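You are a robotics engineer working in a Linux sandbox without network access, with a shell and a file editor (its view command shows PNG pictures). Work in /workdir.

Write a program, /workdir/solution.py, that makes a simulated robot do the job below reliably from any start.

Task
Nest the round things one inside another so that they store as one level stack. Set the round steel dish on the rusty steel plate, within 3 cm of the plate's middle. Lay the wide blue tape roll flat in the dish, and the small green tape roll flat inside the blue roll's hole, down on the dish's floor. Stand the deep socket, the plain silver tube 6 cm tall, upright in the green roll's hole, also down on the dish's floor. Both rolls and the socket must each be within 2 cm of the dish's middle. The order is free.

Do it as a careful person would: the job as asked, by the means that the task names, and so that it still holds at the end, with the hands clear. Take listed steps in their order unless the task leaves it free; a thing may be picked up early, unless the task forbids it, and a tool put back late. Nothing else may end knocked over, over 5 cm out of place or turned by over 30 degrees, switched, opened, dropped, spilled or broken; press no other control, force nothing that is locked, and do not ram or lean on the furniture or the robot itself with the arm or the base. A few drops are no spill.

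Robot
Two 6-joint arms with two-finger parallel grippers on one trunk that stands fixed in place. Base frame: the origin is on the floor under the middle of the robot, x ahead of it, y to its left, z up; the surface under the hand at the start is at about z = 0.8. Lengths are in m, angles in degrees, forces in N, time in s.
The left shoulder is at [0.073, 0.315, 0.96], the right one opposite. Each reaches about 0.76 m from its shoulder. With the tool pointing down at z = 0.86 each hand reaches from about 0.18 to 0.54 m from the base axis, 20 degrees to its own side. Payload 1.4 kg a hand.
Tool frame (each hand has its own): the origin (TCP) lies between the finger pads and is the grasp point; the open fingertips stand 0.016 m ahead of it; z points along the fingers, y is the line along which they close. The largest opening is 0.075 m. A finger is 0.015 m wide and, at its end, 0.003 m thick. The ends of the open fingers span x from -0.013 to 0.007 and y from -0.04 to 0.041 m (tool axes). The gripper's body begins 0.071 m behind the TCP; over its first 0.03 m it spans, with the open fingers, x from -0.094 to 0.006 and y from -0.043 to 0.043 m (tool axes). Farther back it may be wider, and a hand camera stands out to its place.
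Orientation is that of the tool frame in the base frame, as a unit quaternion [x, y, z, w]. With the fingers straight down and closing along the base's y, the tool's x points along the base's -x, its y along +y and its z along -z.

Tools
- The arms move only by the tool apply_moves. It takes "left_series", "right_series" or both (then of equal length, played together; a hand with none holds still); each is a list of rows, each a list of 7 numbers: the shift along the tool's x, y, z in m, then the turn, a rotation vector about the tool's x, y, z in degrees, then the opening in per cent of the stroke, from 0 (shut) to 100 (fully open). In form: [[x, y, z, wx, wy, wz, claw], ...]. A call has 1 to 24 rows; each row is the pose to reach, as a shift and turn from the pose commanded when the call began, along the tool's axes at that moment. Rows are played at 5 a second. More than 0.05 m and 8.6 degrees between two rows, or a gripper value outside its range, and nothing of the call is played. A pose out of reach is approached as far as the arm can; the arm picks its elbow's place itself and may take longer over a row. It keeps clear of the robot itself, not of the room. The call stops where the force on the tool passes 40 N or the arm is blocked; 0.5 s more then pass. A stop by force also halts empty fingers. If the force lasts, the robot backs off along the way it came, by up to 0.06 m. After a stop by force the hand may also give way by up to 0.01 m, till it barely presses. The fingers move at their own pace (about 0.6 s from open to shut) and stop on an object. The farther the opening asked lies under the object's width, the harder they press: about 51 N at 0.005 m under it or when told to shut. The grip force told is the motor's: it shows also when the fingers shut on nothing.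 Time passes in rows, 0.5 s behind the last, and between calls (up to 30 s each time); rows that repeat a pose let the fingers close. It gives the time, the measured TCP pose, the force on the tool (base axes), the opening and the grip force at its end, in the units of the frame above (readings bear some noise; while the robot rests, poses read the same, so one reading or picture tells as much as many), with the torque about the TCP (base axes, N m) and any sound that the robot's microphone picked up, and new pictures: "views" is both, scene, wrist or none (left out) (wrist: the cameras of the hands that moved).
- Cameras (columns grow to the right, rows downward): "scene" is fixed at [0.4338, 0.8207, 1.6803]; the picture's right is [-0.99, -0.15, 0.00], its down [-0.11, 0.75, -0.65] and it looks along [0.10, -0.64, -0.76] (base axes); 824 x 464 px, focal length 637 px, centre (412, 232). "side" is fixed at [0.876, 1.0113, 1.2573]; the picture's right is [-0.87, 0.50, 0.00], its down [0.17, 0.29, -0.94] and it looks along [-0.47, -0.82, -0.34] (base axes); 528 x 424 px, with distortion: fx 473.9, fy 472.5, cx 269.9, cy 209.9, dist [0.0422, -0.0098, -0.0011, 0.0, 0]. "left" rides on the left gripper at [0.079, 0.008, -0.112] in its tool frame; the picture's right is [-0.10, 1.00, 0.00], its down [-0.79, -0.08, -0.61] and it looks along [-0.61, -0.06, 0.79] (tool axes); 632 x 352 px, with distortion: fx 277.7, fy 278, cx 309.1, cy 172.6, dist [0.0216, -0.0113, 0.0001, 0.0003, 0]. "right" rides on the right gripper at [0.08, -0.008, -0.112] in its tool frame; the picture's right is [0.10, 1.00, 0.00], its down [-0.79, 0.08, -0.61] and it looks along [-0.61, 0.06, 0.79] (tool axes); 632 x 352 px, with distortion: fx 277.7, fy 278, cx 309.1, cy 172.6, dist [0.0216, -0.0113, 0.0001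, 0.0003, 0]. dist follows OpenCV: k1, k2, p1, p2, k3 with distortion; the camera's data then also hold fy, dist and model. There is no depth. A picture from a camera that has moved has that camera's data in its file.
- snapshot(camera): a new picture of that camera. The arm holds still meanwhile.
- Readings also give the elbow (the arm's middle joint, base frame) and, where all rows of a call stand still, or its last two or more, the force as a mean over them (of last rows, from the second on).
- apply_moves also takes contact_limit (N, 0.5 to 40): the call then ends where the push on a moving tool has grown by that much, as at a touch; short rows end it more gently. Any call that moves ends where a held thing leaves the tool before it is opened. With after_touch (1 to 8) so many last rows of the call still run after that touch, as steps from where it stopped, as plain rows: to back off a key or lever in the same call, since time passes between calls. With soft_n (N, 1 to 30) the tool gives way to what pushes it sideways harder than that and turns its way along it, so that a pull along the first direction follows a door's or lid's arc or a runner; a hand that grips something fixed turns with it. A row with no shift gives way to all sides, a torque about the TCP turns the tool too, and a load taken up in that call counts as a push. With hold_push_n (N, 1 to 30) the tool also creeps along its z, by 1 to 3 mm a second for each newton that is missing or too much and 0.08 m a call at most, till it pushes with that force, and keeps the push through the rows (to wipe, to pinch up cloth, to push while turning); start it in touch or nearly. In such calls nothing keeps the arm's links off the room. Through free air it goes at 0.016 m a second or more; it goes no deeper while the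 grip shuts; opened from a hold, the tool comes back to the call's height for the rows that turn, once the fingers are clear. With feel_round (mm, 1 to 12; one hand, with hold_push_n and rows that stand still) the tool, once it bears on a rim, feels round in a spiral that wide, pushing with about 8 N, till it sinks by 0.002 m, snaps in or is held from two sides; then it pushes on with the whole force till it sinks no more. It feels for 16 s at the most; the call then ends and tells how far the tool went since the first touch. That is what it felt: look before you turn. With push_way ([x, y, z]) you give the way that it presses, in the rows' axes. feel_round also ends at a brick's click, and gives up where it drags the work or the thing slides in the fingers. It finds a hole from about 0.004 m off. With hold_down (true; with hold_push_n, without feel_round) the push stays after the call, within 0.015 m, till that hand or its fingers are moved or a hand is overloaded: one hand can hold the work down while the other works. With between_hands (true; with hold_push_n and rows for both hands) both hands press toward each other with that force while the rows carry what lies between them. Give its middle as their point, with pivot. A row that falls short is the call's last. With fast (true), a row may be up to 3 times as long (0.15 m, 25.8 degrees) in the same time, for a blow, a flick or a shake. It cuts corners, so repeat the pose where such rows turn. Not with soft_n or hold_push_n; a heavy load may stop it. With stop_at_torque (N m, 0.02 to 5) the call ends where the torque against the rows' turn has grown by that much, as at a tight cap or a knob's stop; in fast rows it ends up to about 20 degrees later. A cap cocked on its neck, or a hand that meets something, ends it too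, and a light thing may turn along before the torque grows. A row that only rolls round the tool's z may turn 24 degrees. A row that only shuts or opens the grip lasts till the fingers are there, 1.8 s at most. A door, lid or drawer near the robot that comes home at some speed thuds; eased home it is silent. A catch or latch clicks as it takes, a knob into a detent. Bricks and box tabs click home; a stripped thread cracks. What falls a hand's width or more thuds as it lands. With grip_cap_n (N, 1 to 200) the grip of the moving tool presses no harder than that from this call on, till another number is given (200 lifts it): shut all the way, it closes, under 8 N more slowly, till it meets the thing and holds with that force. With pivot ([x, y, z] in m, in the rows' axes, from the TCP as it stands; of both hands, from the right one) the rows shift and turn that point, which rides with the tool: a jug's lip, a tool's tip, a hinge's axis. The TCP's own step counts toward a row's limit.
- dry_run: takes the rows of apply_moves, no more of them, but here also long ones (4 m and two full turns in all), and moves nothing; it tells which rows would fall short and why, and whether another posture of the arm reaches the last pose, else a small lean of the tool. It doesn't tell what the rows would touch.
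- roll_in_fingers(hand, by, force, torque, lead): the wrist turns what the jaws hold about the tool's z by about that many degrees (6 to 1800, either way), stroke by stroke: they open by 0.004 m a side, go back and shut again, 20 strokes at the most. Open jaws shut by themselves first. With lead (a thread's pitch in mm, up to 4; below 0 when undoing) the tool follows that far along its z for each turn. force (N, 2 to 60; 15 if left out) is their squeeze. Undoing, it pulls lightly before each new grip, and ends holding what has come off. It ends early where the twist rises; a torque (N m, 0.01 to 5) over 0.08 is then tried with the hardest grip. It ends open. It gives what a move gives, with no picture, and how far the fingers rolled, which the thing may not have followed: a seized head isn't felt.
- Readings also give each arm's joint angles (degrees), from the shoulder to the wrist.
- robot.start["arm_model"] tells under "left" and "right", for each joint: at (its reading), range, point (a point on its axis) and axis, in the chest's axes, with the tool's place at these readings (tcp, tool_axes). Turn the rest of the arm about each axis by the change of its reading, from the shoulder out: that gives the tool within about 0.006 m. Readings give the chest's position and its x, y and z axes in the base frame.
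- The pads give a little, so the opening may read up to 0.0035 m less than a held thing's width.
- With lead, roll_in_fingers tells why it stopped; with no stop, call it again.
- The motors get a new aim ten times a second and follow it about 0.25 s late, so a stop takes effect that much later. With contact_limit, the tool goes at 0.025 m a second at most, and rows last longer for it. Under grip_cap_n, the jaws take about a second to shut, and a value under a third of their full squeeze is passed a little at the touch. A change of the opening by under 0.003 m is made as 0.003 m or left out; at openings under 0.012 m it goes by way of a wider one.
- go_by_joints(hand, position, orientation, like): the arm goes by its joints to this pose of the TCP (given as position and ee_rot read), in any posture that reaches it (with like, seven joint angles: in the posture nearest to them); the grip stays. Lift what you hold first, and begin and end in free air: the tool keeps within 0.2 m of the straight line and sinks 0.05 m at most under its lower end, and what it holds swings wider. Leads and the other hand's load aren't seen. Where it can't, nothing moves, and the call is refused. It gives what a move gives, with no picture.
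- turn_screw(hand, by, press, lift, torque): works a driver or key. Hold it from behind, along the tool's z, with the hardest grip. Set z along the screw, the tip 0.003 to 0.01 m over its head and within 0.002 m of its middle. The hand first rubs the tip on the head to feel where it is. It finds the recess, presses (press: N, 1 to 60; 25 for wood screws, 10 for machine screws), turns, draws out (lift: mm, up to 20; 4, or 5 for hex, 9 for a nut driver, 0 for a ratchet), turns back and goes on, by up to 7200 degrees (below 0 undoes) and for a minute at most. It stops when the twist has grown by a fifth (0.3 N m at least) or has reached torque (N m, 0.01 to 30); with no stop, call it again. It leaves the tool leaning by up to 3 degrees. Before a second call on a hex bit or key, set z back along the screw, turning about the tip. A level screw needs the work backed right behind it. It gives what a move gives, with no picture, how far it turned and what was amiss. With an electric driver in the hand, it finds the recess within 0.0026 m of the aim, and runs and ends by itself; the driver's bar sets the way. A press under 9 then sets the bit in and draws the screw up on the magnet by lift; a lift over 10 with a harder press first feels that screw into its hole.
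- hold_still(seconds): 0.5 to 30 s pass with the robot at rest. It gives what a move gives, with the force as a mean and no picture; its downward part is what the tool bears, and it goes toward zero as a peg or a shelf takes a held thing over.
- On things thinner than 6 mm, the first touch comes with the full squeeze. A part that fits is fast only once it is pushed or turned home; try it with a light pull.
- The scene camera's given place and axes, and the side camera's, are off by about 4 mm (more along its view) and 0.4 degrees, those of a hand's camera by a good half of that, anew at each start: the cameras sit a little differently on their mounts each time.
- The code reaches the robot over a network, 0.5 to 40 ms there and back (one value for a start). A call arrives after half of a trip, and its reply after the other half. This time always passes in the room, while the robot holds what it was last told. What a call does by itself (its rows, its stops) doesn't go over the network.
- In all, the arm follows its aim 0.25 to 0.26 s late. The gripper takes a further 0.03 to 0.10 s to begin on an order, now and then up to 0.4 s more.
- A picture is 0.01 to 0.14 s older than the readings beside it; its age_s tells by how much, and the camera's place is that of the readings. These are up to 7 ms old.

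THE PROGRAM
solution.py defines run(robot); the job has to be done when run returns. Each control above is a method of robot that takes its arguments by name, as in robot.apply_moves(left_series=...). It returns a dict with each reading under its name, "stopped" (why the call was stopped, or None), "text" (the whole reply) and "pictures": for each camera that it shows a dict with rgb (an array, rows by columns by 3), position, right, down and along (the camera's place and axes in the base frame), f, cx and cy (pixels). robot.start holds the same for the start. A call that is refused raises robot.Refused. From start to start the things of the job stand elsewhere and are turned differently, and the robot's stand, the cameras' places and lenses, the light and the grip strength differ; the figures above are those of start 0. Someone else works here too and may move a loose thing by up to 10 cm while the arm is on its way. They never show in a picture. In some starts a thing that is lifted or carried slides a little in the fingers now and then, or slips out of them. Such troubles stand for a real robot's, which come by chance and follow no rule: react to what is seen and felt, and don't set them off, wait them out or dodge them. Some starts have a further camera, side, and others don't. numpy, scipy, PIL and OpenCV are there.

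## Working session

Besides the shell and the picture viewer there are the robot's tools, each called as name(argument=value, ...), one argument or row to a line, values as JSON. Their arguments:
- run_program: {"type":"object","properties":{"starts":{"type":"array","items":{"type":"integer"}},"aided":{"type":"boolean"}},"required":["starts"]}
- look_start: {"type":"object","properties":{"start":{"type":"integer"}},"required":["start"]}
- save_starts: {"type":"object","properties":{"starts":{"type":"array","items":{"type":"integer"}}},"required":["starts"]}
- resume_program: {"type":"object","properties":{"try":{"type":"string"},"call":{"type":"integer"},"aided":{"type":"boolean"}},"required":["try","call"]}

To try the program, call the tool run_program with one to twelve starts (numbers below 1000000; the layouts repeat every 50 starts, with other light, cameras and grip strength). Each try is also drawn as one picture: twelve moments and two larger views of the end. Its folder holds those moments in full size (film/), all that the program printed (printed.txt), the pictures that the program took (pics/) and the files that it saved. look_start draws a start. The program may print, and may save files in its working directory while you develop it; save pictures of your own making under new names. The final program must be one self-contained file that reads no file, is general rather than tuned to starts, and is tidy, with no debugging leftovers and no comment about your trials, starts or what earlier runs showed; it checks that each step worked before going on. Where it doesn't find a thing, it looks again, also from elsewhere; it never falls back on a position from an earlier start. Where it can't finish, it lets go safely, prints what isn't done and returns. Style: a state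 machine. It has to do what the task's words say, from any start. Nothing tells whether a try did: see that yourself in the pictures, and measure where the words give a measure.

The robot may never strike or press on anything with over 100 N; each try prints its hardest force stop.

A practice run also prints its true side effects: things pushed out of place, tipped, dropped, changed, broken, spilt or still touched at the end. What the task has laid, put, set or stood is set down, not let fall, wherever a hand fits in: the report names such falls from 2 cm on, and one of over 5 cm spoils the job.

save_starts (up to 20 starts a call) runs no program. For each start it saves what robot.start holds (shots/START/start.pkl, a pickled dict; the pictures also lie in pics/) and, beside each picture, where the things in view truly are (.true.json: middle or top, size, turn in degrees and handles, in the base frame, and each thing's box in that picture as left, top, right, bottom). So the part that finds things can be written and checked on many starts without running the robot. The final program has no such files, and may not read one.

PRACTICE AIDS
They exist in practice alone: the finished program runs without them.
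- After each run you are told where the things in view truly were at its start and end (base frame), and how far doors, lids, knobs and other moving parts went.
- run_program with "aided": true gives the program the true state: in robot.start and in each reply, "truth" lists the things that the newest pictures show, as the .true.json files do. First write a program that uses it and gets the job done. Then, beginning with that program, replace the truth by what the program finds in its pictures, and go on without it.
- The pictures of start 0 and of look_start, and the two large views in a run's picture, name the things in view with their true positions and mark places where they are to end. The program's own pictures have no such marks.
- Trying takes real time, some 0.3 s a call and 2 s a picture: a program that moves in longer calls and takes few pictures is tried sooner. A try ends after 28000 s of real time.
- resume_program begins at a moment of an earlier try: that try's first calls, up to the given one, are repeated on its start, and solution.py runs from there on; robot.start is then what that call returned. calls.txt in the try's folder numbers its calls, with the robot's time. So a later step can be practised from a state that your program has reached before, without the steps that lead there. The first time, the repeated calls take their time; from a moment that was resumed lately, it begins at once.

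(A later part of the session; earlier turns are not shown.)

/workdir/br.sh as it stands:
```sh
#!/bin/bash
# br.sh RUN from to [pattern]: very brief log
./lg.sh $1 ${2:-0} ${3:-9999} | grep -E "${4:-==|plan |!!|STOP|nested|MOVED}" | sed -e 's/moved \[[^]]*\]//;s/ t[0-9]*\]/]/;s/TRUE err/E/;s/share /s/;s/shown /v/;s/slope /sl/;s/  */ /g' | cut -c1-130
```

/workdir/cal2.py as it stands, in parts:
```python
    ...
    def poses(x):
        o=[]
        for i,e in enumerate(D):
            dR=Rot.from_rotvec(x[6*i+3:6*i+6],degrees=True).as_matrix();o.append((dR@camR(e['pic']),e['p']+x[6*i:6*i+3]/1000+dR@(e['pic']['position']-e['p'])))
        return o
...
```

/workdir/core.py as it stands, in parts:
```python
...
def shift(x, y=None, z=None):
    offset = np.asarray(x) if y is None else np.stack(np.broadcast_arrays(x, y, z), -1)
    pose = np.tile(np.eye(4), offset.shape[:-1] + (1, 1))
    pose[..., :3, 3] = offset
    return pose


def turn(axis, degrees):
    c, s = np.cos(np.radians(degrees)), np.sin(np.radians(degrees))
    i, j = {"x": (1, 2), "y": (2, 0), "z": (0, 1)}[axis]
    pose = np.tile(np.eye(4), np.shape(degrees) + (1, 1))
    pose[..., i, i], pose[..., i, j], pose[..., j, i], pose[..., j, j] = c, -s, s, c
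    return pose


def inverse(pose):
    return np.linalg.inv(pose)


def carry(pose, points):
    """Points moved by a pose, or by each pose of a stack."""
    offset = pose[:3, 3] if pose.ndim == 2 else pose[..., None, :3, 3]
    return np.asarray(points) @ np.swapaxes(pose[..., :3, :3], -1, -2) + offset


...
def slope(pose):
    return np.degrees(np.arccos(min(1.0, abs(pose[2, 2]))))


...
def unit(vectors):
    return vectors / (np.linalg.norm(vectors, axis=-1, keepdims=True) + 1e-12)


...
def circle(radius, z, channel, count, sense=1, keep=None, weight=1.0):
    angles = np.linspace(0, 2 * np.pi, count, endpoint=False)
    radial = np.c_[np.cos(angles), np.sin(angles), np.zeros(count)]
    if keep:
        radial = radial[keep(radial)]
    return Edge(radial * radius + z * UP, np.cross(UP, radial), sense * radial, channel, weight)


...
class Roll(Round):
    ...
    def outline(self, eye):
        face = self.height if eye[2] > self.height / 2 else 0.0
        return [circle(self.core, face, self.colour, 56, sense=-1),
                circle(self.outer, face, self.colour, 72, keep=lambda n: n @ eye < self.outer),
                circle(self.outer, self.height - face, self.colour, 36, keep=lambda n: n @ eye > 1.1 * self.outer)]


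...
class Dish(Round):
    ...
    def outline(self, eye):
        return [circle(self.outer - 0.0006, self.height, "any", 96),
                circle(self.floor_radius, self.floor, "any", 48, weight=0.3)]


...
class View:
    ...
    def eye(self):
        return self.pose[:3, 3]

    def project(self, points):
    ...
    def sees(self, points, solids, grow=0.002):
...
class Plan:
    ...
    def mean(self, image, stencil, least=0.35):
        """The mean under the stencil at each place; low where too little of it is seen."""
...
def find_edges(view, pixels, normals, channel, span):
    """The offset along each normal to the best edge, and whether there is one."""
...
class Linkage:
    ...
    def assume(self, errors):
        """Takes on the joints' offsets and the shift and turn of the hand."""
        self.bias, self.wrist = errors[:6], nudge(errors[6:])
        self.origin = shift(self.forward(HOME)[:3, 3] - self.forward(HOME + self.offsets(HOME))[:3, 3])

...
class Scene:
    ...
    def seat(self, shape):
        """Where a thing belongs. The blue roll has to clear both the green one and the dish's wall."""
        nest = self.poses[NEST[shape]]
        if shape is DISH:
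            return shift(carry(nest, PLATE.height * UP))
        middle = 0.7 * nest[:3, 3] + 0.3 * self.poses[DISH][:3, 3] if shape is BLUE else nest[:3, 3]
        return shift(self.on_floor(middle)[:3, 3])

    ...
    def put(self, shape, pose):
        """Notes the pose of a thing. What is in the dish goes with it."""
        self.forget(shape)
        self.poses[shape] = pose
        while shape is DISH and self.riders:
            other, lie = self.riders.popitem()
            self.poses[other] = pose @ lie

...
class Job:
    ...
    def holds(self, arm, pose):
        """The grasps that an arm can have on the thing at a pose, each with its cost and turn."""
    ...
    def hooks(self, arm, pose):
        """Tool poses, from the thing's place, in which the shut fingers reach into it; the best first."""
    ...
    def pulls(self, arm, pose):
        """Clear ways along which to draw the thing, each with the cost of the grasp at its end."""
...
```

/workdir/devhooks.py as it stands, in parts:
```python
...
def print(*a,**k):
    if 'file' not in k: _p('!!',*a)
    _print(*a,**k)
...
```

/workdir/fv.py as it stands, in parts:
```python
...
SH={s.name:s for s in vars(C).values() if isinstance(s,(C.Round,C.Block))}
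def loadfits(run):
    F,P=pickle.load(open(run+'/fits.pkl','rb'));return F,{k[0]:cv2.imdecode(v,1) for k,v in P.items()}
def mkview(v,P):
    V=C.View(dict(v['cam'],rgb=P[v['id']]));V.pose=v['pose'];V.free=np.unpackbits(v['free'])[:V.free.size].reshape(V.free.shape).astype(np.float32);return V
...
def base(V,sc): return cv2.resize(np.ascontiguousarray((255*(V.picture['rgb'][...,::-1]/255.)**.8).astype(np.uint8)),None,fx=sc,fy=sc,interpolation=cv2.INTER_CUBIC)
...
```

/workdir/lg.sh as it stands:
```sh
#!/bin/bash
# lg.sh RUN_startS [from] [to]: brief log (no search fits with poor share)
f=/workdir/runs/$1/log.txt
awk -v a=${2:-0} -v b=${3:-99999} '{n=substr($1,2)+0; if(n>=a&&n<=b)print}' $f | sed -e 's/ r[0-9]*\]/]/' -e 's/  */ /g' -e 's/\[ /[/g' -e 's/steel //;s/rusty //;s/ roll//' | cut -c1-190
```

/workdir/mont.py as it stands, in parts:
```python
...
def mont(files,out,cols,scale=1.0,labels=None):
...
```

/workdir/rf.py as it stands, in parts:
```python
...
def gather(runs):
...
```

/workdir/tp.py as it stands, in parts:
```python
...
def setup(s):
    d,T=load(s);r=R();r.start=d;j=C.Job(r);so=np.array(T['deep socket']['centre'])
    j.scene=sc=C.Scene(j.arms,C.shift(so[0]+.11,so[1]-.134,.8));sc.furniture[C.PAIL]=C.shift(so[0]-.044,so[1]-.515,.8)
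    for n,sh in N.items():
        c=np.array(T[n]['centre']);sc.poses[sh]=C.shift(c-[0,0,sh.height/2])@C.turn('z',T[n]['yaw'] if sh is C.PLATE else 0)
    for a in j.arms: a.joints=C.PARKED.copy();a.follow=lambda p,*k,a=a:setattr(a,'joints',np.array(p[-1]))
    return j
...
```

run_program(
  starts=[9,13,16,28,30,31],
  aided=true,
)

```text
start 9: the program ran to its end; ended at 472 s after 267 calls; force stops 0; side effects: spark socket tipped; picture: runs/014_start9/film.png
truly, at the start (base frame, m): steel parts dish middle [0.383, 0.392, 0.821], turned 66.0 degrees; steel plate middle [0.369, 0.129, 0.806], turned -166.0 degrees; masking tape middle [0.38, -0.054, 0.812], turned -122.0 degrees; insulating tape middle [0.749, 0.251, 0.809], turned 145.0 degrees; deep socket middle [0.668, 0.165, 0.994], turned -90.0 degrees; rusty 11 mm combination wrench middle [0.603, 0.102, 0.968], turned -88.0 degrees; 3/8 in combination wrench middle [0.62, 0.101, 0.975], turned -76.0 degrees; 10 mm combination wrench middle [0.635, 0.111, 0.968], turned -94.0 degrees; red pail middle [0.624, -0.35, 0.98], turned -90.0 degrees; rivet tin middle [0.67, 0.1, 0.982], turned -82.0 degrees; screw jack middle [0.665, -0.428, 0.921], turned -90.0 degrees; steel case lid middle [0.667, 0.032, 0.961], turned to -0.0 degrees (shut 0.0, open 100.0); ball bearing race middle [0.61, -0.018, 0.97], turned -90.0 degrees; drift punch middle [0.625, -0.078, 0.976], turned -70.0 degrees; rusty 11 mm combination wrench middle [0.668, -0.095, 0.968], turned -2.0 degrees; perforated steel strip middle [0.702, -0.391, 1.027], turned -92.0 degrees
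truly, at the end (base frame, m): steel parts dish middle [0.368, 0.127, 0.833], turned 32.0 degrees; steel plate middle [0.369, 0.129, 0.806], turned -166.0 degrees; masking tape middle [0.372, 0.125, 0.838], turned -103.0 degrees; insulating tape middle [0.378, 0.126, 0.835], turned 117.0 degrees; deep socket middle [0.365, 0.133, 0.857], turned -99.0 degrees; pail handle middle [0.578, -0.481, 1.023], turned to -0.0 degrees (shut 0.0, open 237.0); red pail middle [0.624, -0.35, 0.98], turned -90.0 degrees; screw jack middle [0.665, -0.428, 0.921], turned -90.0 degrees; perforated steel strip middle [0.702, -0.391, 1.027], turned -92.0 degrees
truly, parts that move: steel case lid turns from 0 (shut) to 100 (open) degrees: -0 at the start, -0 to -0 on the way, -0 at the end; pail handle turns from 0 (shut) to 237 (open) degrees: -0 at the start, -0 to -0 on the way, -0 at the end
grasp: the left arm stopped: stopped in row 7 (left hand): the held thing left the tool; the commanded pose is now the measured one
Not in place: socket

start 13: the program ran to its end; ended at 376 s after 209 calls; force stops 0; side effects: none; picture: runs/014_start13/film.png
truly, at the start (base frame, m): steel parts dish middle [0.533, 0.265, 0.821], turned -108.0 degrees; steel plate middle [0.449, -0.046, 0.806], turned 132.0 degrees; masking tape middle [0.372, -0.317, 0.812], turned 66.0 degrees; insulating tape middle [0.729, 0.14, 0.809], turned 82.0 degrees; deep socket middle [0.668, 0.065, 0.994], turned -90.0 degrees; drift punch middle [0.625, -0.178, 0.976], turned -70.0 degrees; red pail middle [0.624, -0.45, 0.98], turned -90.0 degrees; ball bearing race middle [0.61, -0.118, 0.97], turned -90.0 degrees; rusty 11 mm combination wrench middle [0.603, 0.002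, 0.968], turned -88.0 degrees; 3/8 in combination wrench middle [0.62, 0.001, 0.975], turned -76.0 degrees; 10 mm combination wrench middle [0.635, 0.011, 0.968], turned -94.0 degrees; rusty 11 mm combination wrench middle [0.668, -0.195, 0.968], turned -2.0 degrees; 9 mm combination wrench middle [0.663, -0.165, 0.968], turned -10.0 degrees; rivet tin middle [0.67, 0.0, 0.982], turned -82.0 degrees; steel tool case middle [0.667, -0.068, 0.881], turned -90.0 degrees; spark plug box middle [0.707, -0.179, 0.986], turned -60.0 degrees
truly, at the end (base frame, m): steel parts dish middle [0.449, -0.051, 0.833], turned -137.0 degrees; steel plate middle [0.449, -0.046, 0.806], turned 132.0 degrees; masking tape middle [0.449, -0.053, 0.838], turned 96.0 degrees; insulating tape middle [0.447, -0.05, 0.835], turned 51.0 degrees; deep socket middle [0.448, -0.052, 0.856], turned -114.0 degrees; pail handle middle [0.578, -0.581, 1.023], turned to -0.0 degrees (shut 0.0, open 237.0); red pail middle [0.624, -0.45, 0.98], turned -90.0 degrees; drift punch middle [0.625, -0.178, 0.976], turned -70.0 degrees
truly, parts that move: steel case lid turns from 0 (shut) to 100 (open) degrees: -0 at the start, -0 to -0 on the way, -0 at the end; pail handle turns from 0 (shut) to 237 (open) degrees: -0 at the start, -0 to -0 on the way, -0 at the end
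All four things are nested on the plate.

start 16: the program ran to its end; ended at 252 s after 133 calls; force stops 0; side effects: none; picture: runs/014_start16/film.png
truly, at the start (base frame, m): steel parts dish middle [0.543, 0.251, 0.821], turned 88.0 degrees; steel plate middle [0.486, 0.014, 0.806], turned 44.0 degrees; masking tape middle [0.473, -0.287, 0.812], turned 106.0 degrees; insulating tape middle [0.727, 0.231, 0.809], turned -82.0 degrees; deep socket middle [0.768, 0.065, 0.994], turned -90.0 degrees; drift punch middle [0.725, -0.178, 0.976], turned -70.0 degrees; bit brace middle [0.758, -0.415, 0.963], turned 32.0 degrees; red pail middle [0.724, -0.45, 0.98], turned -90.0 degrees; ball bearing race middle [0.71, -0.118, 0.97], turned -90.0 degrees; rusty 11 mm combination wrench middle [0.768, -0.195, 0.968], turned -2.0 degrees; 9 mm combination wrench middle [0.763, -0.165, 0.968], turned -10.0 degrees; pail handle middle [0.678, -0.581, 1.023], turned to -0.0 degrees (shut 0.0, open 237.0); screw jack middle [0.765, -0.528, 0.921], turned -90.0 degrees; rusty 11 mm combination wrench middle [0.703, 0.002, 0.968], turned -88.0 degrees; steel tool case middle [0.767, -0.068, 0.881], turned -90.0 degrees; spark plug box middle [0.807, -0.179, 0.986], turned -60.0 degrees
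truly, at the end (base frame, m): steel parts dish middle [0.567, 0.021, 0.833], turned 76.0 degrees; steel plate middle [0.567, 0.021, 0.806], turned 42.0 degrees; masking tape middle [0.473, -0.287, 0.812], turned 106.0 degrees; insulating tape middle [0.727, 0.231, 0.809], turned -82.0 degrees; deep socket middle [0.768, 0.065, 0.994], turned -90.0 degrees
truly, parts that move: pail handle turns from 0 (shut) to 237 (open) degrees: -0 at the start, -0 to -0 on the way, -0 at the end; steel case lid turns from 0 (shut) to 100 (open) degrees: -0 at the start, -0 to -0 on the way, -0 at the end
drag: no grasp fits the green roll where it is
drag: no grasp fits the green roll where it is
drag: no grasp fits the green roll where it is
drag: no grasp fits the green roll where it is
drag: no grasp fits the green roll where it is
drag: no grasp fits the green roll where it is
drag: no grasp fits the green roll where it is
drag: no grasp fits the green roll where it is
drag: no grasp fits the green roll where it is
drag: no grasp fits the green roll where it is
Not in place: green roll, blue roll, socket

start 28: the program ran to its end; ended at 356 s after 209 calls; force stops 0; side effects: none; picture: runs/014_start28/film.png
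truly, at the start (base frame, m): steel parts dish middle [0.411, 0.288, 0.821], turned 88.0 degrees; steel plate middle [0.397, 0.064, 0.806], turned -68.0 degrees; masking tape middle [0.489, -0.204, 0.812], turned -180.0 degrees; insulating tape middle [0.582, 0.143, 0.809], turned -90.0 degrees; deep socket middle [0.668, 0.065, 0.994], turned -90.0 degrees; drift punch middle [0.625, -0.178, 0.976], turned -70.0 degrees; bit brace middle [0.658, -0.415, 0.963], turned 32.0 degrees; red pail middle [0.624, -0.45, 0.98], turned -90.0 degrees; ball bearing race middle [0.61, -0.118, 0.97], turned -90.0 degrees; 3/8 in combination wrench middle [0.62, 0.001, 0.975], turned -76.0 degrees; 10 mm combination wrench middle [0.635, 0.011, 0.968], turned -94.0 degrees; rusty 11 mm combination wrench middle [0.668, -0.195, 0.968], turned -2.0 degrees; 9 mm combination wrench middle [0.663, -0.165, 0.968], turned -10.0 degrees; rivet tin middle [0.67, 0.0, 0.982], turned -82.0 degrees; pail handle middle [0.578, -0.581, 1.023], turned to -0.0 degrees (shut 0.0, open 237.0); screw jack middle [0.665, -0.528, 0.921], turned -90.0 degrees
truly, at the end (base frame, m): steel parts dish middle [0.399, 0.061, 0.833], turned 56.0 degrees; steel plate middle [0.397, 0.064, 0.806], turned -68.0 degrees; masking tape middle [0.399, 0.063, 0.838], turned -145.0 degrees; insulating tape middle [0.4, 0.058, 0.835], turned -75.0 degrees; deep socket middle [0.399, 0.058, 0.856], turned -97.0 degrees; pail handle middle [0.578, -0.581, 1.023], turned to -0.0 degrees (shut 0.0, open 237.0); red pail middle [0.624, -0.45, 0.98], turned -90.0 degrees; bit brace middle [0.658, -0.415, 0.963], turned 32.0 degrees; screw jack middle [0.665, -0.528, 0.921], turned -90.0 degrees; drift punch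 middle [0.625, -0.178, 0.976], turned -70.0 degrees
truly, parts that move: pail handle turns from 0 (shut) to 237 (open) degrees: -0 at the start, -0 to -0 on the way, -0 at the end; steel case lid turns from 0 (shut) to 100 (open) degrees: -0 at the start, -0 to -0 on the way, -0 at the end
All four things are nested on the plate.

start 30: the program ran to its end; ended at 332 s after 186 calls; force stops 0; side effects: none; picture: runs/014_start30/film.png
truly, at the start (base frame, m): steel parts dish middle [0.406, 0.355, 0.821], turned 118.0 degrees; steel plate middle [0.434, -0.048, 0.806], turned -61.0 degrees; masking tape middle [0.379, -0.241, 0.812], turned 63.0 degrees; insulating tape middle [0.591, 0.138, 0.809], turned 96.0 degrees; deep socket middle [0.668, 0.065, 0.994], turned -90.0 degrees; drift punch middle [0.625, -0.178, 0.976], turned -70.0 degrees; red pail middle [0.624, -0.45, 0.98], turned -90.0 degrees; ball bearing race middle [0.61, -0.118, 0.97], turned -90.0 degrees; rusty 11 mm combination wrench middle [0.603, 0.002, 0.968], turned -88.0 degrees; 3/8 in combination wrench middle [0.62, 0.001, 0.975], turned -76.0 degrees; 10 mm combination wrench middle [0.635, 0.011, 0.968], turned -94.0 degrees; rusty 11 mm combination wrench middle [0.668, -0.195, 0.968], turned -2.0 degrees; 9 mm combination wrench middle [0.663, -0.165, 0.968], turned -10.0 degrees; pail handle middle [0.578, -0.581, 1.023], turned to -0.0 degrees (shut 0.0, open 237.0); rivet tin middle [0.67, 0.0, 0.982], turned -82.0 degrees; spark plug box middle [0.707, -0.179, 0.986], turned -60.0 degrees
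truly, at the end (base frame, m): steel parts dish middle [0.436, -0.049, 0.833], turned 81.0 degrees; steel plate middle [0.434, -0.048, 0.806], turned -61.0 degrees; masking tape middle [0.438, -0.048, 0.838], turned 88.0 degrees; insulating tape middle [0.44, -0.051, 0.835], turned 101.0 degrees; deep socket middle [0.44, -0.05, 0.856], turned -107.0 degrees; pail handle middle [0.578, -0.581, 1.023], turned to -0.0 degrees (shut 0.0, open 237.0); red pail middle [0.624, -0.45, 0.98], turned -90.0 degrees; drift punch middle [0.625, -0.178, 0.976], turned -70.0 degrees
truly, parts that move: pail handle turns from 0 (shut) to 237 (open) degrees: -0 at the start, -0 to -0 on the way, -0 at the end; steel case lid turns from 0 (shut) to 100 (open) degrees: -0 at the start, -0 to -0 on the way, -0 at the end
All four things are nested on the plate.

start 31: the program ran to its end; ended at 1318 s after 538 calls; force stops 0; side effects: spark socket tipped; picture: runs/014_start31/film.png
truly, at the start (base frame, m): steel parts dish middle [0.447, 0.164, 0.821], turned -177.0 degrees; steel plate middle [0.4, -0.012, 0.806], turned 177.0 degrees; masking tape middle [0.411, -0.166, 0.812], turned 117.0 degrees; insulating tape middle [0.768, 0.29, 0.809], turned 79.0 degrees; deep socket middle [0.718, 0.115, 0.994], turned -90.0 degrees; red pail middle [0.674, -0.4, 0.98], turned -90.0 degrees; drift punch middle [0.675, -0.128, 0.976], turned -70.0 degrees; ball bearing race middle [0.66, -0.068, 0.97], turned -90.0 degrees; rusty 11 mm combination wrench middle [0.718, -0.145, 0.968], turned -2.0 degrees; rusty 11 mm combination wrench middle [0.653, 0.052, 0.968], turned -88.0 degrees; 9 mm combination wrench middle [0.713, -0.115, 0.968], turned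 -10.0 degrees; 3/8 in combination wrench middle [0.67, 0.051, 0.975], turned -76.0 degrees; 10 mm combination wrench middle [0.685, 0.061, 0.968], turned -94.0 degrees; perforated steel strip middle [0.752, -0.441, 1.027], turned -92.0 degrees; spark plug box middle [0.757, -0.129, 0.986], turned -60.0 degrees; rivet tin middle [0.72, 0.05, 0.982], turned -82.0 degrees
truly, at the end (base frame, m): steel parts dish middle [0.4, -0.015, 0.833], turned 150.0 degrees; steel plate middle [0.4, -0.012, 0.806], turned 177.0 degrees; masking tape middle [0.401, -0.016, 0.838], turned 130.0 degrees; insulating tape middle [0.403, -0.021, 0.835], turned 42.0 degrees; deep socket middle [0.394, -0.014, 0.857], turned -110.0 degrees; red pail middle [0.674, -0.4, 0.98], turned -90.0 degrees
truly, parts that move: steel case lid turns from 0 (shut) to 100 (open) degrees: -0 at the start, -0 to -0 on the way, -0 at the end; pail handle turns from 0 (shut) to 237 (open) degrees: -0 at the start, -0 to -0 on the way, -0 at the end
place: the socket does not go down level
plan: the socket is not to be found
plan: the socket is not to be found
plan: the socket is not to be found
plan: the socket is not to be found
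plan: the socket is not to be found
plan: the socket is not to be found
plan: the socket is not to be found
plan: the socket is not to be found
Not in place: socket
```

```bash
cd /workdir; ./br.sh 014_start9 165 240 . | grep -vE "plate|seat blue|fit dish" | cut -c1-100 | head -70
```

```text
[165] grip 0.044 width 0.0442
[166] settled [533.7 350.7 910.4] err [0.9 1.2 0.7 0. -0.1 0.1]
[166] == CHECK socket
[167] travel left [344.2 143.2 926.2] tilt 9 dq [0.2 0.7 0.3 -0.4 0.4 0.3]
[168] seat green [168] at [369.4 128.5 827.3] sl0.0 s0.98 v0.82 E [-1.6 -2.5 1.8] 0
[168] nested ['dish', 'green', 'blue roll']
[168] == CHOOSE socket
[168] == PLAN socket
[169] travel left [513.1 355.4 925.8] tilt 20 dq [-0. -0.3 -0. 0.3 -0.3 -0.2]
[170] fit socket [170] at [540.4 349.7 798.3] sl0.1 s0.76 v1.00 E [1.3 -1.3 -1.7] 0
[170] plan left cost 1.9 tilt 15 spot None q [-4.9 47.3 67.6 51. 92.3 -1.8]
[170] == GRASP socket
[171] travel left [537.8 351.7 895.7] tilt 16 dq [-0.2 -0.1 -0.5 -0. 0. -0.4]
[172] fit socket [172] at [541. 348.6 798. ] sl0.2 s0.75 v1.00 E [2. -2.5 -2. ] 0
[172] fit socket [172] at [541. 348.6 797.9] sl0.2 s0.77 v1.00 E [2.1 -2.6 -2.1] 0
[172] == CHOOSE socket
[172] == PLAN socket
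[172] plan left cost 1.9 tilt 15 spot None q [-4.7 47.8 66.8 51.6 92.5 -1.8]
[172] == GRASP socket
[173] travel left [535.9 347.6 892.1] tilt 15 dq [0. -0.1 0.2 -0. 0. 0.1]
[174] fit socket [174] at [540.5 348.8 798. ] sl0.2 s0.81 v1.00 E [1.5 -2.3 -2. ] 0
[178] settled [535.9 348.1 871.7] err [-0.6 -0.2 0.5 0.3 0.2 0.1]
[183] settled [535.8 348.2 847. ] err [-0.4 -0.5 2. 0.1 0.2 0.1]
[184] grip 0.0 width 0.0238
[185] STOP stopped in row 7 (left hand): the held thing left the tool; the commanded pose is now the
[185] !! grasp: the left arm stopped: stopped in row 7 (left hand): the held thing left the tool; th
[185] == RECOVER socket
[186] grip 0.0 width 0.0
[187] grip 0.04 width 0.04
[188] == CHECK socket
[189] travel left [341.1 141.5 931.2] tilt 10 dq [0. -0.3 0.4 0.1 -0.4 0.2]
[190] seat green [190] at [369.3 128.2 827.5] sl0.2 s0.98 v0.82 E [-1.7 -2.8 2. ] 0
[190] nested ['dish', 'green', 'blue roll']
[190] == CHOOSE socket
[190] == PLAN socket
[191] travel left [515.1 354.6 924.2] tilt 20 dq [-0. 0. 0. 0.1 -0. -0. ]
[192] fit socket [192] at [540.4 349.1 798.4] sl0.1 s0.75 v1.00 E [1.3 -0.9 -1.6] 0
[192] fit socket [192] at [540.4 349.1 798.4] sl0.1 s0.75 v1.00 E [1.3 -0.9 -1.6] 0
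[194] travel left [519.6 356.7 926.4] tilt 10 dq [-0.1 -0.2 0.3 -0.1 0.1 -0. ]
[195] fit socket [195] at [540.8 348.7 798.3] sl0.2 s0.81 v1.00 E [1.7 -1.4 -1.7] 0
[195] plan left cost 1.9 tilt 15 spot None q [-4.7 47.4 67.4 51.1 92.4 -1.8]
[195] == GRASP socket
[196] travel left [535.9 346.9 886.7] tilt 15 dq [0. 0.3 0.7 -0.8 -0.4 -0.1]
[197] fit socket [197] at [540.6 350.3 797.9] sl0.2 s0.77 v1.00 E [1.7 0.2 -2.1] 0
[198] settled [536.1 349.6 871.6] err [0.5 0.3 2.6 0.2 -0.1 0.1]
[199] settled [536.1 349.7 846.9] err [0.4 -0.3 0.8 -0.1 -0. 0.2]
[200] grip 0.0 width 0.0226
[201] settled [536.1 349.7 891.9] err [-2. -0.4 -5.6 -0.5 0.5 0.3]
[202] hand socket [202] at [539.1 349.3 838.9] sl1.8 s0.60 v0.59 E [3. -1. -2.1] 1
[202] wide socket [202] at [541.8 349. 837.4] sl1.2 s0.60 v0.62 E [5.4 -1. -3.6] 1
[202] == PLACE socket
[203] travel left [363. 130.3 920.9] tilt 15 dq [0.1 -0.5 0.7 -0.3 -0.3 -0.1]
[203] settled [365.2 130.6 921. ] err [-2.2 -0.3 -0.2 -0.3 0. -0.3]
[204] hand socket [204] at [367.3 127.5 873.9] sl1.3 s0.76 v0.57 E [-0.1 -1.8 -0.1] 0
[204] wide socket [204] at [362.1 130.9 877.2] sl20.7 s0.72 v0.55 E [3.2 -3.4 1.2] 0
[204] seat green [204] at [369.7 129.1 827.7] sl0.1 s0.98 v0.57 E [-1.3 -1.8 2.2] 0
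[205] settled [364.5 132.4 904.2] err [0.9 1. 1.3 0.2 0. -0. ]
[206] hand socket [206] at [371.3 130.1 858.8] sl0.4 s0.75 v0.58 E [1.2 -1.1 -0.2] 1
[206] wide socket [206] at [354.5 141.7 855.4] sl29.5 s0.87 v0.57 E [-3.3 2.4 -7.5] 1
[206] seat green [206] at [370.9 130.6 827.6] sl0.1 s0.98 v0.41 E [-0.1 -0.4 2.1] 0
[211] settled [360.1 137.2 902.7] err [-3. 1. -3.8 0.1 0.7 0.2]
[212] settled [360.1 137.2 882.7] err [1.6 -1. 2.7 -0.1 -0.2 -0.1]
[214] hand socket [214] at [379.3 126. 832.9] sl1.3 s0.60 v0.44 E [-0.4 0. -9.1] 33
[214] wide socket [214] at [380.2 123.6 832.5] sl1.6 s0.91 v0.43 E [2.1 -2.3 -9.5] 33
[216] MOVED socket [379. 126. 872.] [365. 133. 857.] yaw -102.0 -99.0 tilt 64
[216] grip 0.04 width 0.0396
[217] settled [368.2 134. 929.4] err [0.3 -0.6 1.1 -0.1 -0.2 -0. ]
[217] == CHECK socket
[218] travel left [344.7 143.9 930.4] tilt 10 dq [-0.1 0.5 -0.3 0.4 -0.2 -0.1]
[219] seat green [219] at [377.3 125.5 827.1] sl0.3 s0.71 v0.56 E [-0.7 -0.5 1.6] 0
```

```bash
cd /workdir && ./br.sh 014_start31 0 9999 "plan |PLACE socket" | head; N=$(./br.sh 014_start31 0 9999 "PLACE socket" | sed -n 2p | tr -d '[' | cut -d']' -f1); ./br.sh 014_start31 $((N-6)) $((N+32)) . | grep -vE "plate|seat blue|fit dish" | cut -c1-100 | head -50
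```

```text
[38] plan left cost 2.4 tilt 22 spot None q [22.2 29.9 101.2 29.3 97.1 -24.3]
[73] plan left cost 5.3 tilt 30 spot None q [-0.1 59.8 53.6 36.8 88.5 2.2]
[101] plan right cost 2.6 tilt 10 spot None q [13.8 28.7 103.6 37.8 89.5 0.8]
[126] plan left cost 7.2 tilt 70 spot [440.5 300. ] q [15.4 48.5 51.7 10. 88.9 2.7]
[135] == PLACE socket
[151] plan left cost 1.8 tilt 15 spot None q [-0.9 25.6 103.3 36.5 88.6 1.3]
[158] == PLACE socket
[171] == PLACE socket
[196] plan left cost 1.8 tilt 15 spot None q [42.2 42.3 69.4 54.3 85.2 -11. ]
[152] travel left [440.1 299.9 893.2] tilt 15 dq [-0. -0.1 0. -0.1 -0.2 0.1]
[153] fit socket [153] at [444.2 300.1 798.5] sl0.2 s0.86 v1.00 E [0.2 1. -1.5] 0
[154] settled [439.5 299.8 872.2] err [-0.7 0.6 -2. -0.4 0.4 0.1]
[155] settled [439.5 300. 847.5] err [-0. -0. 0.6 -0.1 0.2 0.1]
[156] grip 0.0 width 0.0224
[157] settled [439.5 300. 892.5] err [-1. -0.2 -0.9 0. 0.5 0.2]
[158] hand socket [158] at [443.1 300.4 843.7] sl1.0 s0.89 v0.55 E [0.6 -0.7 -0.4] 1
[158] == PLACE socket
[160] travel left [397. -19.1 918.2] tilt 15 dq [0. 0.3 -0.5 0.2 -0. -0.1]
[160] settled [396.4 -18.3 918.7] err [0.7 -0.8 -0.5 0. 0. -0.1]
[161] hand socket [161] at [400.9 -23. 869.4] sl0.2 s0.88 v0.54 E [0.8 -3.9 1.4] 0
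[161] seat green [161] at [399.9 -20.9 827.2] sl0.5 s1.00 v0.62 E [0.8 -3.9 1.7] 0
[162] settled [396.2 -17.1 905.6] err [-0.1 0.9 -2.1 0.1 0.1 -0. ]
[163] hand socket [163] at [399.9 -20.2 854.4] sl0.2 s0.93 v0.55 E [1.9 -2.3 1.4] 0
[163] seat green [163] at [402.3 -20.7 825.5] sl0.7 s0.99 v0.60 E [3.2 -3.7 0. ] 0
[164] settled [398.5 -16.6 899.1] err [-0.2 0.2 -0.4 0. -0. 0.1]
[165] settled [398.5 -16.6 879.1] err [-0. -0.4 1.6 0. 0. 0.1]
[167] hand socket [167] at [401.9 -20.2 828.6] sl1.0 s0.50 v0.51 E [2.1 -2.7 2.6] 0
[167] wide socket [167] at [391.7 -7.8 836.7] sl28.9 s0.98 v0.37 E [1.3 -0.8 7. ] 0
[167] !! place: the socket does not go down level
[167] == RECOVER socket
[168] grip 0.0 width 0.0224
[169] hand socket [169] at [391.8 -7.7 836.6] sl29.5 s0.98 v0.39 E [1.4 -0.9 6.7] 0
[171] == PLACE socket
[172] travel left [391.4 -10.8 902.7] tilt 43 dq [-0.1 0.5 0.2 1. -0.1 -0. ]
[173] settled [394.5 -14.4 909.4] err [0.5 0.4 1.3 -0.1 0.2 0.2]
[174] hand socket [174] at [400.2 -21.8 868.3] sl2.9 s0.67 v0.56 E [-1.5 -0. 4.3] 29
[174] wide socket [174] at [410.6 -28.7 868. ] sl2.2 s0.78 v0.58 E [8.6 -7.4 4. ] 29
[174] seat green [174] at [403. -21.3 827.7] sl1.2 s1.00 v0.87 E [3.9 -4.1 2.2] 0
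[176] settled [385.9 -7.2 898.9] err [-0.4 -0.5 0.8 0. -0.3 -0.1]
[177] hand socket [177] at [402.1 -22.8 857.3] sl0.8 s0.79 v0.58 E [7.5 -9.5 4.3] 30
[177] wide socket [177] at [402.2 -22.9 857.3] sl1.1 s0.86 v0.58 E [7.6 -9.6 4.2] 30
[177] fit green [177] at [401. -21.5 828.7] sl1.1 s1.00 v0.59 E [2. -4.4 3.2] 0
[177] fit blue [177] at [401.9 -20.1 829.1] sl0.8 s0.98 v0.74 E [0.9 -3.9 3.6] 0
[178] settled [383.5 -7. 893.9] err [-0.5 0. 0.7 -0. -0.1 -0.2]
[179] settled [383.5 -7. 873.9] err [-0.6 -0.4 -0.3 0.3 0.1 0.1]
[181] hand socket [181] at [404.9 -24.9 831. ] sl1.5 s0.87 v0.39 E [7.4 -8.3 3. ] 33
[183] grip 0.04 width 0.0395
[184] settled [386.5 -9.8 918.1] err [0.8 -0.7 1.1 -0.1 -0.2 -0.1]
[184] == CHECK socket
[185] travel left [375.5 -4.4 928.9] tilt 20 dq [-0.1 0. 0. 0. -0.1 -0.1]
[186] seat green [186] at [405. -25.9 827.1] sl0.6 s0.58 v0.62 E [2. -4.8 1.6] 0
[186] seat socket [186] at [402.8 -22.5 826.7] sl0.6 s0.46 v0.93 E [8.7 -8.2 -0.3] 40
[186] fit green [186] at [404.9 -25.7 828. ] sl0.7 s0.68 v0.69 E [1.8 -4.5 2.5] 0
[186] fit green [186] at [411.4 -32.6 812.1] sl0.0 s0.62 v0.28 E [8.4 -11.6 -13.4] 0
[186] fit green [186] at [441.5 8.6 812. ] sl0.0 s0.25 v0.29 E [38.5 29.6 -13.5] 0
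[186] fit green [186] at [404.7 -25.4 828.2] sl0.2 s0.64 v0.69 E [1.7 -4.3 2.7] 0
[186] fit green [186] at [453.5 -8.7 826.7] sl0.0 s0.13 v0.35 E [50.5 12.3 1.2] 0
[186] wide green [186] at [404.3 -24.4 829.6] sl1.0 s0.68 v0.67 E [1.1 -3.5 4.1] 0
[186] fit socket [186] at [402.8 -22.5 826.6] sl0.5 s0.45 v0.94 E [8.7 -8.2 -0.4] 40
```

```bash
cd /workdir && cat > zh.py <<'E'
"""zh.py name run:id,id: zoom on the first in-hand fit of each picture"""
from fv import *
ims=[];name=sys.argv[1];sc=int(os.environ.get('SC',3));kind=os.environ.get('K','hand')
for run,ids in [a.split(':') for a in sys.argv[2:]]:
    F,P=loadfits('runs/'+run)
    for i in map(int,ids.split(',')):
        f=[f for f in F if f['views'][0]['id']==i and name in f['name'] and f['kind']==kind][0]
        V=mkview(f['views'][0],P);sh=SH[f['name']];pose=f['pose'];c=V.project(C.carry(pose,[0,0,sh.height*.7])[None])[0]
        im=base(V,sc);sol=[(SH[n],p) for n,p in f['solids']]
        for e in sh.outline(C.carry(C.inverse(pose),V.eye)):
            k=V.sees(C.carry(pose,e.points),sol)&V.sees(C.carry(pose,e.points),[(sh,pose)],-.001)
            if not k.any(): continue
            px,ah,ou=(V.project(C.carry(pose,e.points[k]+1e-4*w)) for w in (0,e.along[k],e.outward[k]))
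            n=C.unit(ah-px)[:,::-1]*[1,-1];n*=np.where(((ou-px)*n).sum(1)<0,-1,1)[:,None]
            o,ok=C.find_edges(V,px,n,e.channel,2)
            for u,oo,kk in zip(px,o,ok): cv2.circle(im,tuple((((u+.5)*sc-.5)*16).astype(int)),16,(0,255,0) if kk and abs(oo)<1.3 else (0,0,255),-1,cv2.LINE_AA,4)
        im=cv2.getRectSubPix(im,(300,330),tuple(c*sc));cv2.putText(im,'%d %.2f'%(i,f['share']),(4,18),0,.6,(0,255,255),2);ims.append(im)
mont(ims,'v/a.png',5)
E
python3 zh.py socket 014_start9:202,204,206 014_start31:163,167
```

```text
(no output)
```

View /workdir/v/a.png

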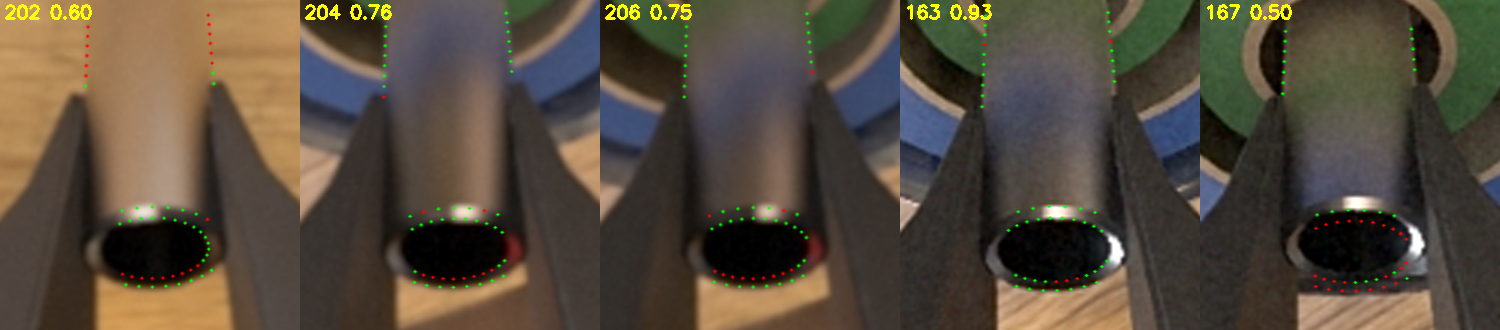

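```bash
cd /workdir && cat > rf4.py <<'E'
from rf import *
import inspect,textwrap
runs=[os.path.basename(r) for r in sorted(glob.glob('runs/01[1-9]_*'))]
I=[it for it in gather(runs) if it[1]['name']=='socket' and it[1]['truth']['tilt']<5 and np.linalg.norm(C.carry(it[1]['pose'],[0,0,.03])-it[1]['truth']['centre'])<.008 and C.slope(it[1]['pose'])<5]
D=[(mkview(f['views'][0],P),f) for r,f,P in I];print(len(D))
# free ellipse measure: residual of each ring, in mm outward, against angle from the eye direction
for kind in ('hand','fit'):
  for ch,r0 in (('dark',.0095),('any',.0125)):
    A=[]
    for V,f in D:
        if (f['kind']=='hand')!=(kind=='hand'): continue
        pose=f['pose'];eye=C.carry(C.inverse(pose),V.eye)
        if eye[2]-.06<.3*np.linalg.norm(eye[:2]): continue
        e=C.circle(r0,.06,ch,32);k=V.sees(C.carry(pose,e.points),[(SH[n],p) for n,p in f['solids']])
        if not k.any(): continue
        px,ah,ou=(V.project(C.carry(pose,e.points[k]+1e-4*w)) for w in (0,e.along[k],e.outward[k]))
        n=C.unit(ah-px)[:,::-1]*[1,-1];g=((ou-px)*n).sum(1);n*=np.sign(g)[:,None]
        o,ok=C.find_edges(V,px,n,ch,3);c=e.outward[k][:,:2]@C.unit(eye[:2])
        A.append(np.c_[c,o/np.abs(g)*.1,ok,o])
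    A=np.vstack(A)
    print(kind,ch,*['| c%.1f found %.2f mm %.2f px %.1f+-%.1f'%(lo,A[m,2].mean(),np.median(A[m&(A[:,2]>0),1]),np.median(A[m&(A[:,2]>0),3]),np.std(A[m&(A[:,2]>0),3])) for lo,hi in ((-1,-.7),(-.4,.4),(.7,1)) for m in [(A[:,0]>=lo)&(A[:,0]<=hi)] if m.any()])
E
python3 rf4.py
```

```text
191
hand dark | c-1.0 found 0.87 mm 0.05 px 0.0+-1.5 | c-0.4 found 0.98 mm -0.08 px -0.1+-0.3 | c0.7 found 0.97 mm -0.01 px -0.0+-1.4
hand any | c-1.0 found 1.00 mm 0.39 px 0.3+-0.7 | c0.7 found 0.96 mm 0.17 px 0.2+-0.5
fit dark | c-1.0 found 1.00 mm -0.19 px -0.2+-0.9 | c-0.4 found 1.00 mm -0.23 px -0.3+-0.6 | c0.7 found 1.00 mm -0.09 px -0.1+-0.5
fit any | c-1.0 found 0.99 mm -0.15 px -0.2+-0.7 | c-0.4 found 0.99 mm -0.24 px -0.3+-0.8 | c0.7 found 0.99 mm -0.25 px -0.3+-0.6
```

```bash
cd /workdir && ./br.sh 014_start16 20 100 "cal|furn|==|nested|fit green|MOVED|plan" | head -40; grep -E "cal |furn" runs/014_start16/log.txt
```

```text
[33] cal left views 6 bias [0. 0. 0.1 -1.6 -0.1 -0.3] mount [2.1 0.6 -1.2] edge 383
[33] furniture {'cardboard box': array([873., -66.]), 'plank': array([863., 784.]), 'red pail': array([728., -440.])}
[33] == CHOOSE 
[33] == PLAN dish
[39] plan left cost 3.1 tilt 22 spot None q [-7.2 35.9 91.3 34.7 82.2 26.9]
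[39] == GRASP dish
[49] == PLACE dish
[56] == SEEK dish
[58] == PLACE dish
[68] == CHECK dish
[71] nested ['dish']
[71] == CHOOSE dish
[71] == PLAN green
[73] fit green [73] at [726.2 233.2 796.7] sl0.5 s0.98 v1.00 E [-0.7 2.2 -2.8] 0
[73] == DRAG green
[73] == RECOVER green
[75] == CHECK green
[77] nested ['dish']
[77] == CHOOSE green
[77] == PLAN green
[79] fit green [79] at [726. 233.4 796.7] sl0.4 s0.98 v1.00 E [-1. 2.4 -2.8] 0
[79] == DRAG green
[79] == RECOVER green
[81] == CHECK green
[83] nested ['dish']
[83] == CHOOSE green
[83] == PLAN green
[85] fit green [85] at [725.8 233.3 796.7] sl0.4 s0.98 v1.00 E [-1.1 2.3 -2.8] 0
[85] == DRAG green
[85] == RECOVER green
[87] == CHECK green
[89] nested ['dish']
[89] == CHOOSE green
[89] == PLAN green
[91] fit green [91] at [725.9 233.5 796.9] sl0.4 s0.98 v1.00 E [-1. 2.5 -2.6] 0
[91] == DRAG green
[91] == RECOVER green
[93] == CHECK green
[95] nested ['dish']
[95] == CHOOSE green
[19 t40 r30] cal right views 6 bias [-0.  -0.1 -0.1 -1.9 -1.5 -4.8] mount [-4.3  0.   0.3] edge 383
[33 t74 r53] cal left views 6 bias [ 0.   0.   0.1 -1.6 -0.1 -0.3] mount [ 2.1  0.6 -1.2] edge 383
[33 t74 r53] furniture {'cardboard box': array([873., -66.]), 'plank': array([863., 784.]), 'red pail': array([ 728., -440.])}
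```

```bash
cd /workdir && cat > t1.py <<'E'
from tp import *
j=setup(16);sc=j.scene;sc.furniture[C.CARTON]=C.shift(.873,-.066,.8);sc.poses[C.PLATE]=C.shift(.567,.021,.8)@C.turn('z',42);sc.put(C.DISH,sc.seat(C.DISH));sc.poses.pop(C.SOCKET)
for z in (.8,.7967):
  sc.poses[C.GREEN]=pose=C.shift(.726,.233,z);j.thing=C.GREEN;arm=j.arms[0];arm.assume(np.r_[0,0,.1,-1.6,-.1,-.3,np.zeros(6)])
  print([(round(c,1),w) for c,_,w in j.pulls(arm,pose)],len(j.hooks(arm,pose)),[c for c,_,_ in j.holds(arm,C.shift(-.1,0,0)@pose)])
E
python3 t1.py
```

```text
[(np.float64(6.9), array([-0.,  0.,  0.])), (np.float64(6.9), array([-0.,  0.,  0.])), (np.float64(6.9), array([-0., -0.,  0.])), (np.float64(6.9), array([-0.,  0.,  0.])), (np.float64(7.0), array([-0.,  0.,  0.])), (np.float64(7.0), array([-0., -0.,  0.])), (np.float64(7.0), array([-0.,  0.,  0.])), (np.float64(7.2), array([-0.,  0.,  0.])), (np.float64(7.2), array([-0., -0.,  0.])), (np.float64(7.4), array([-0.,  0.,  0.])), (np.float64(7.5), array([-0.,  0.,  0.])), (np.float64(7.5), array([-0., -0.,  0.]))] 30 [np.float64(4.773267699513998), np.float64(4.417861535818756), np.float64(4.7602367815419475), np.float64(5.287676297959837)]
[] 5 []
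```

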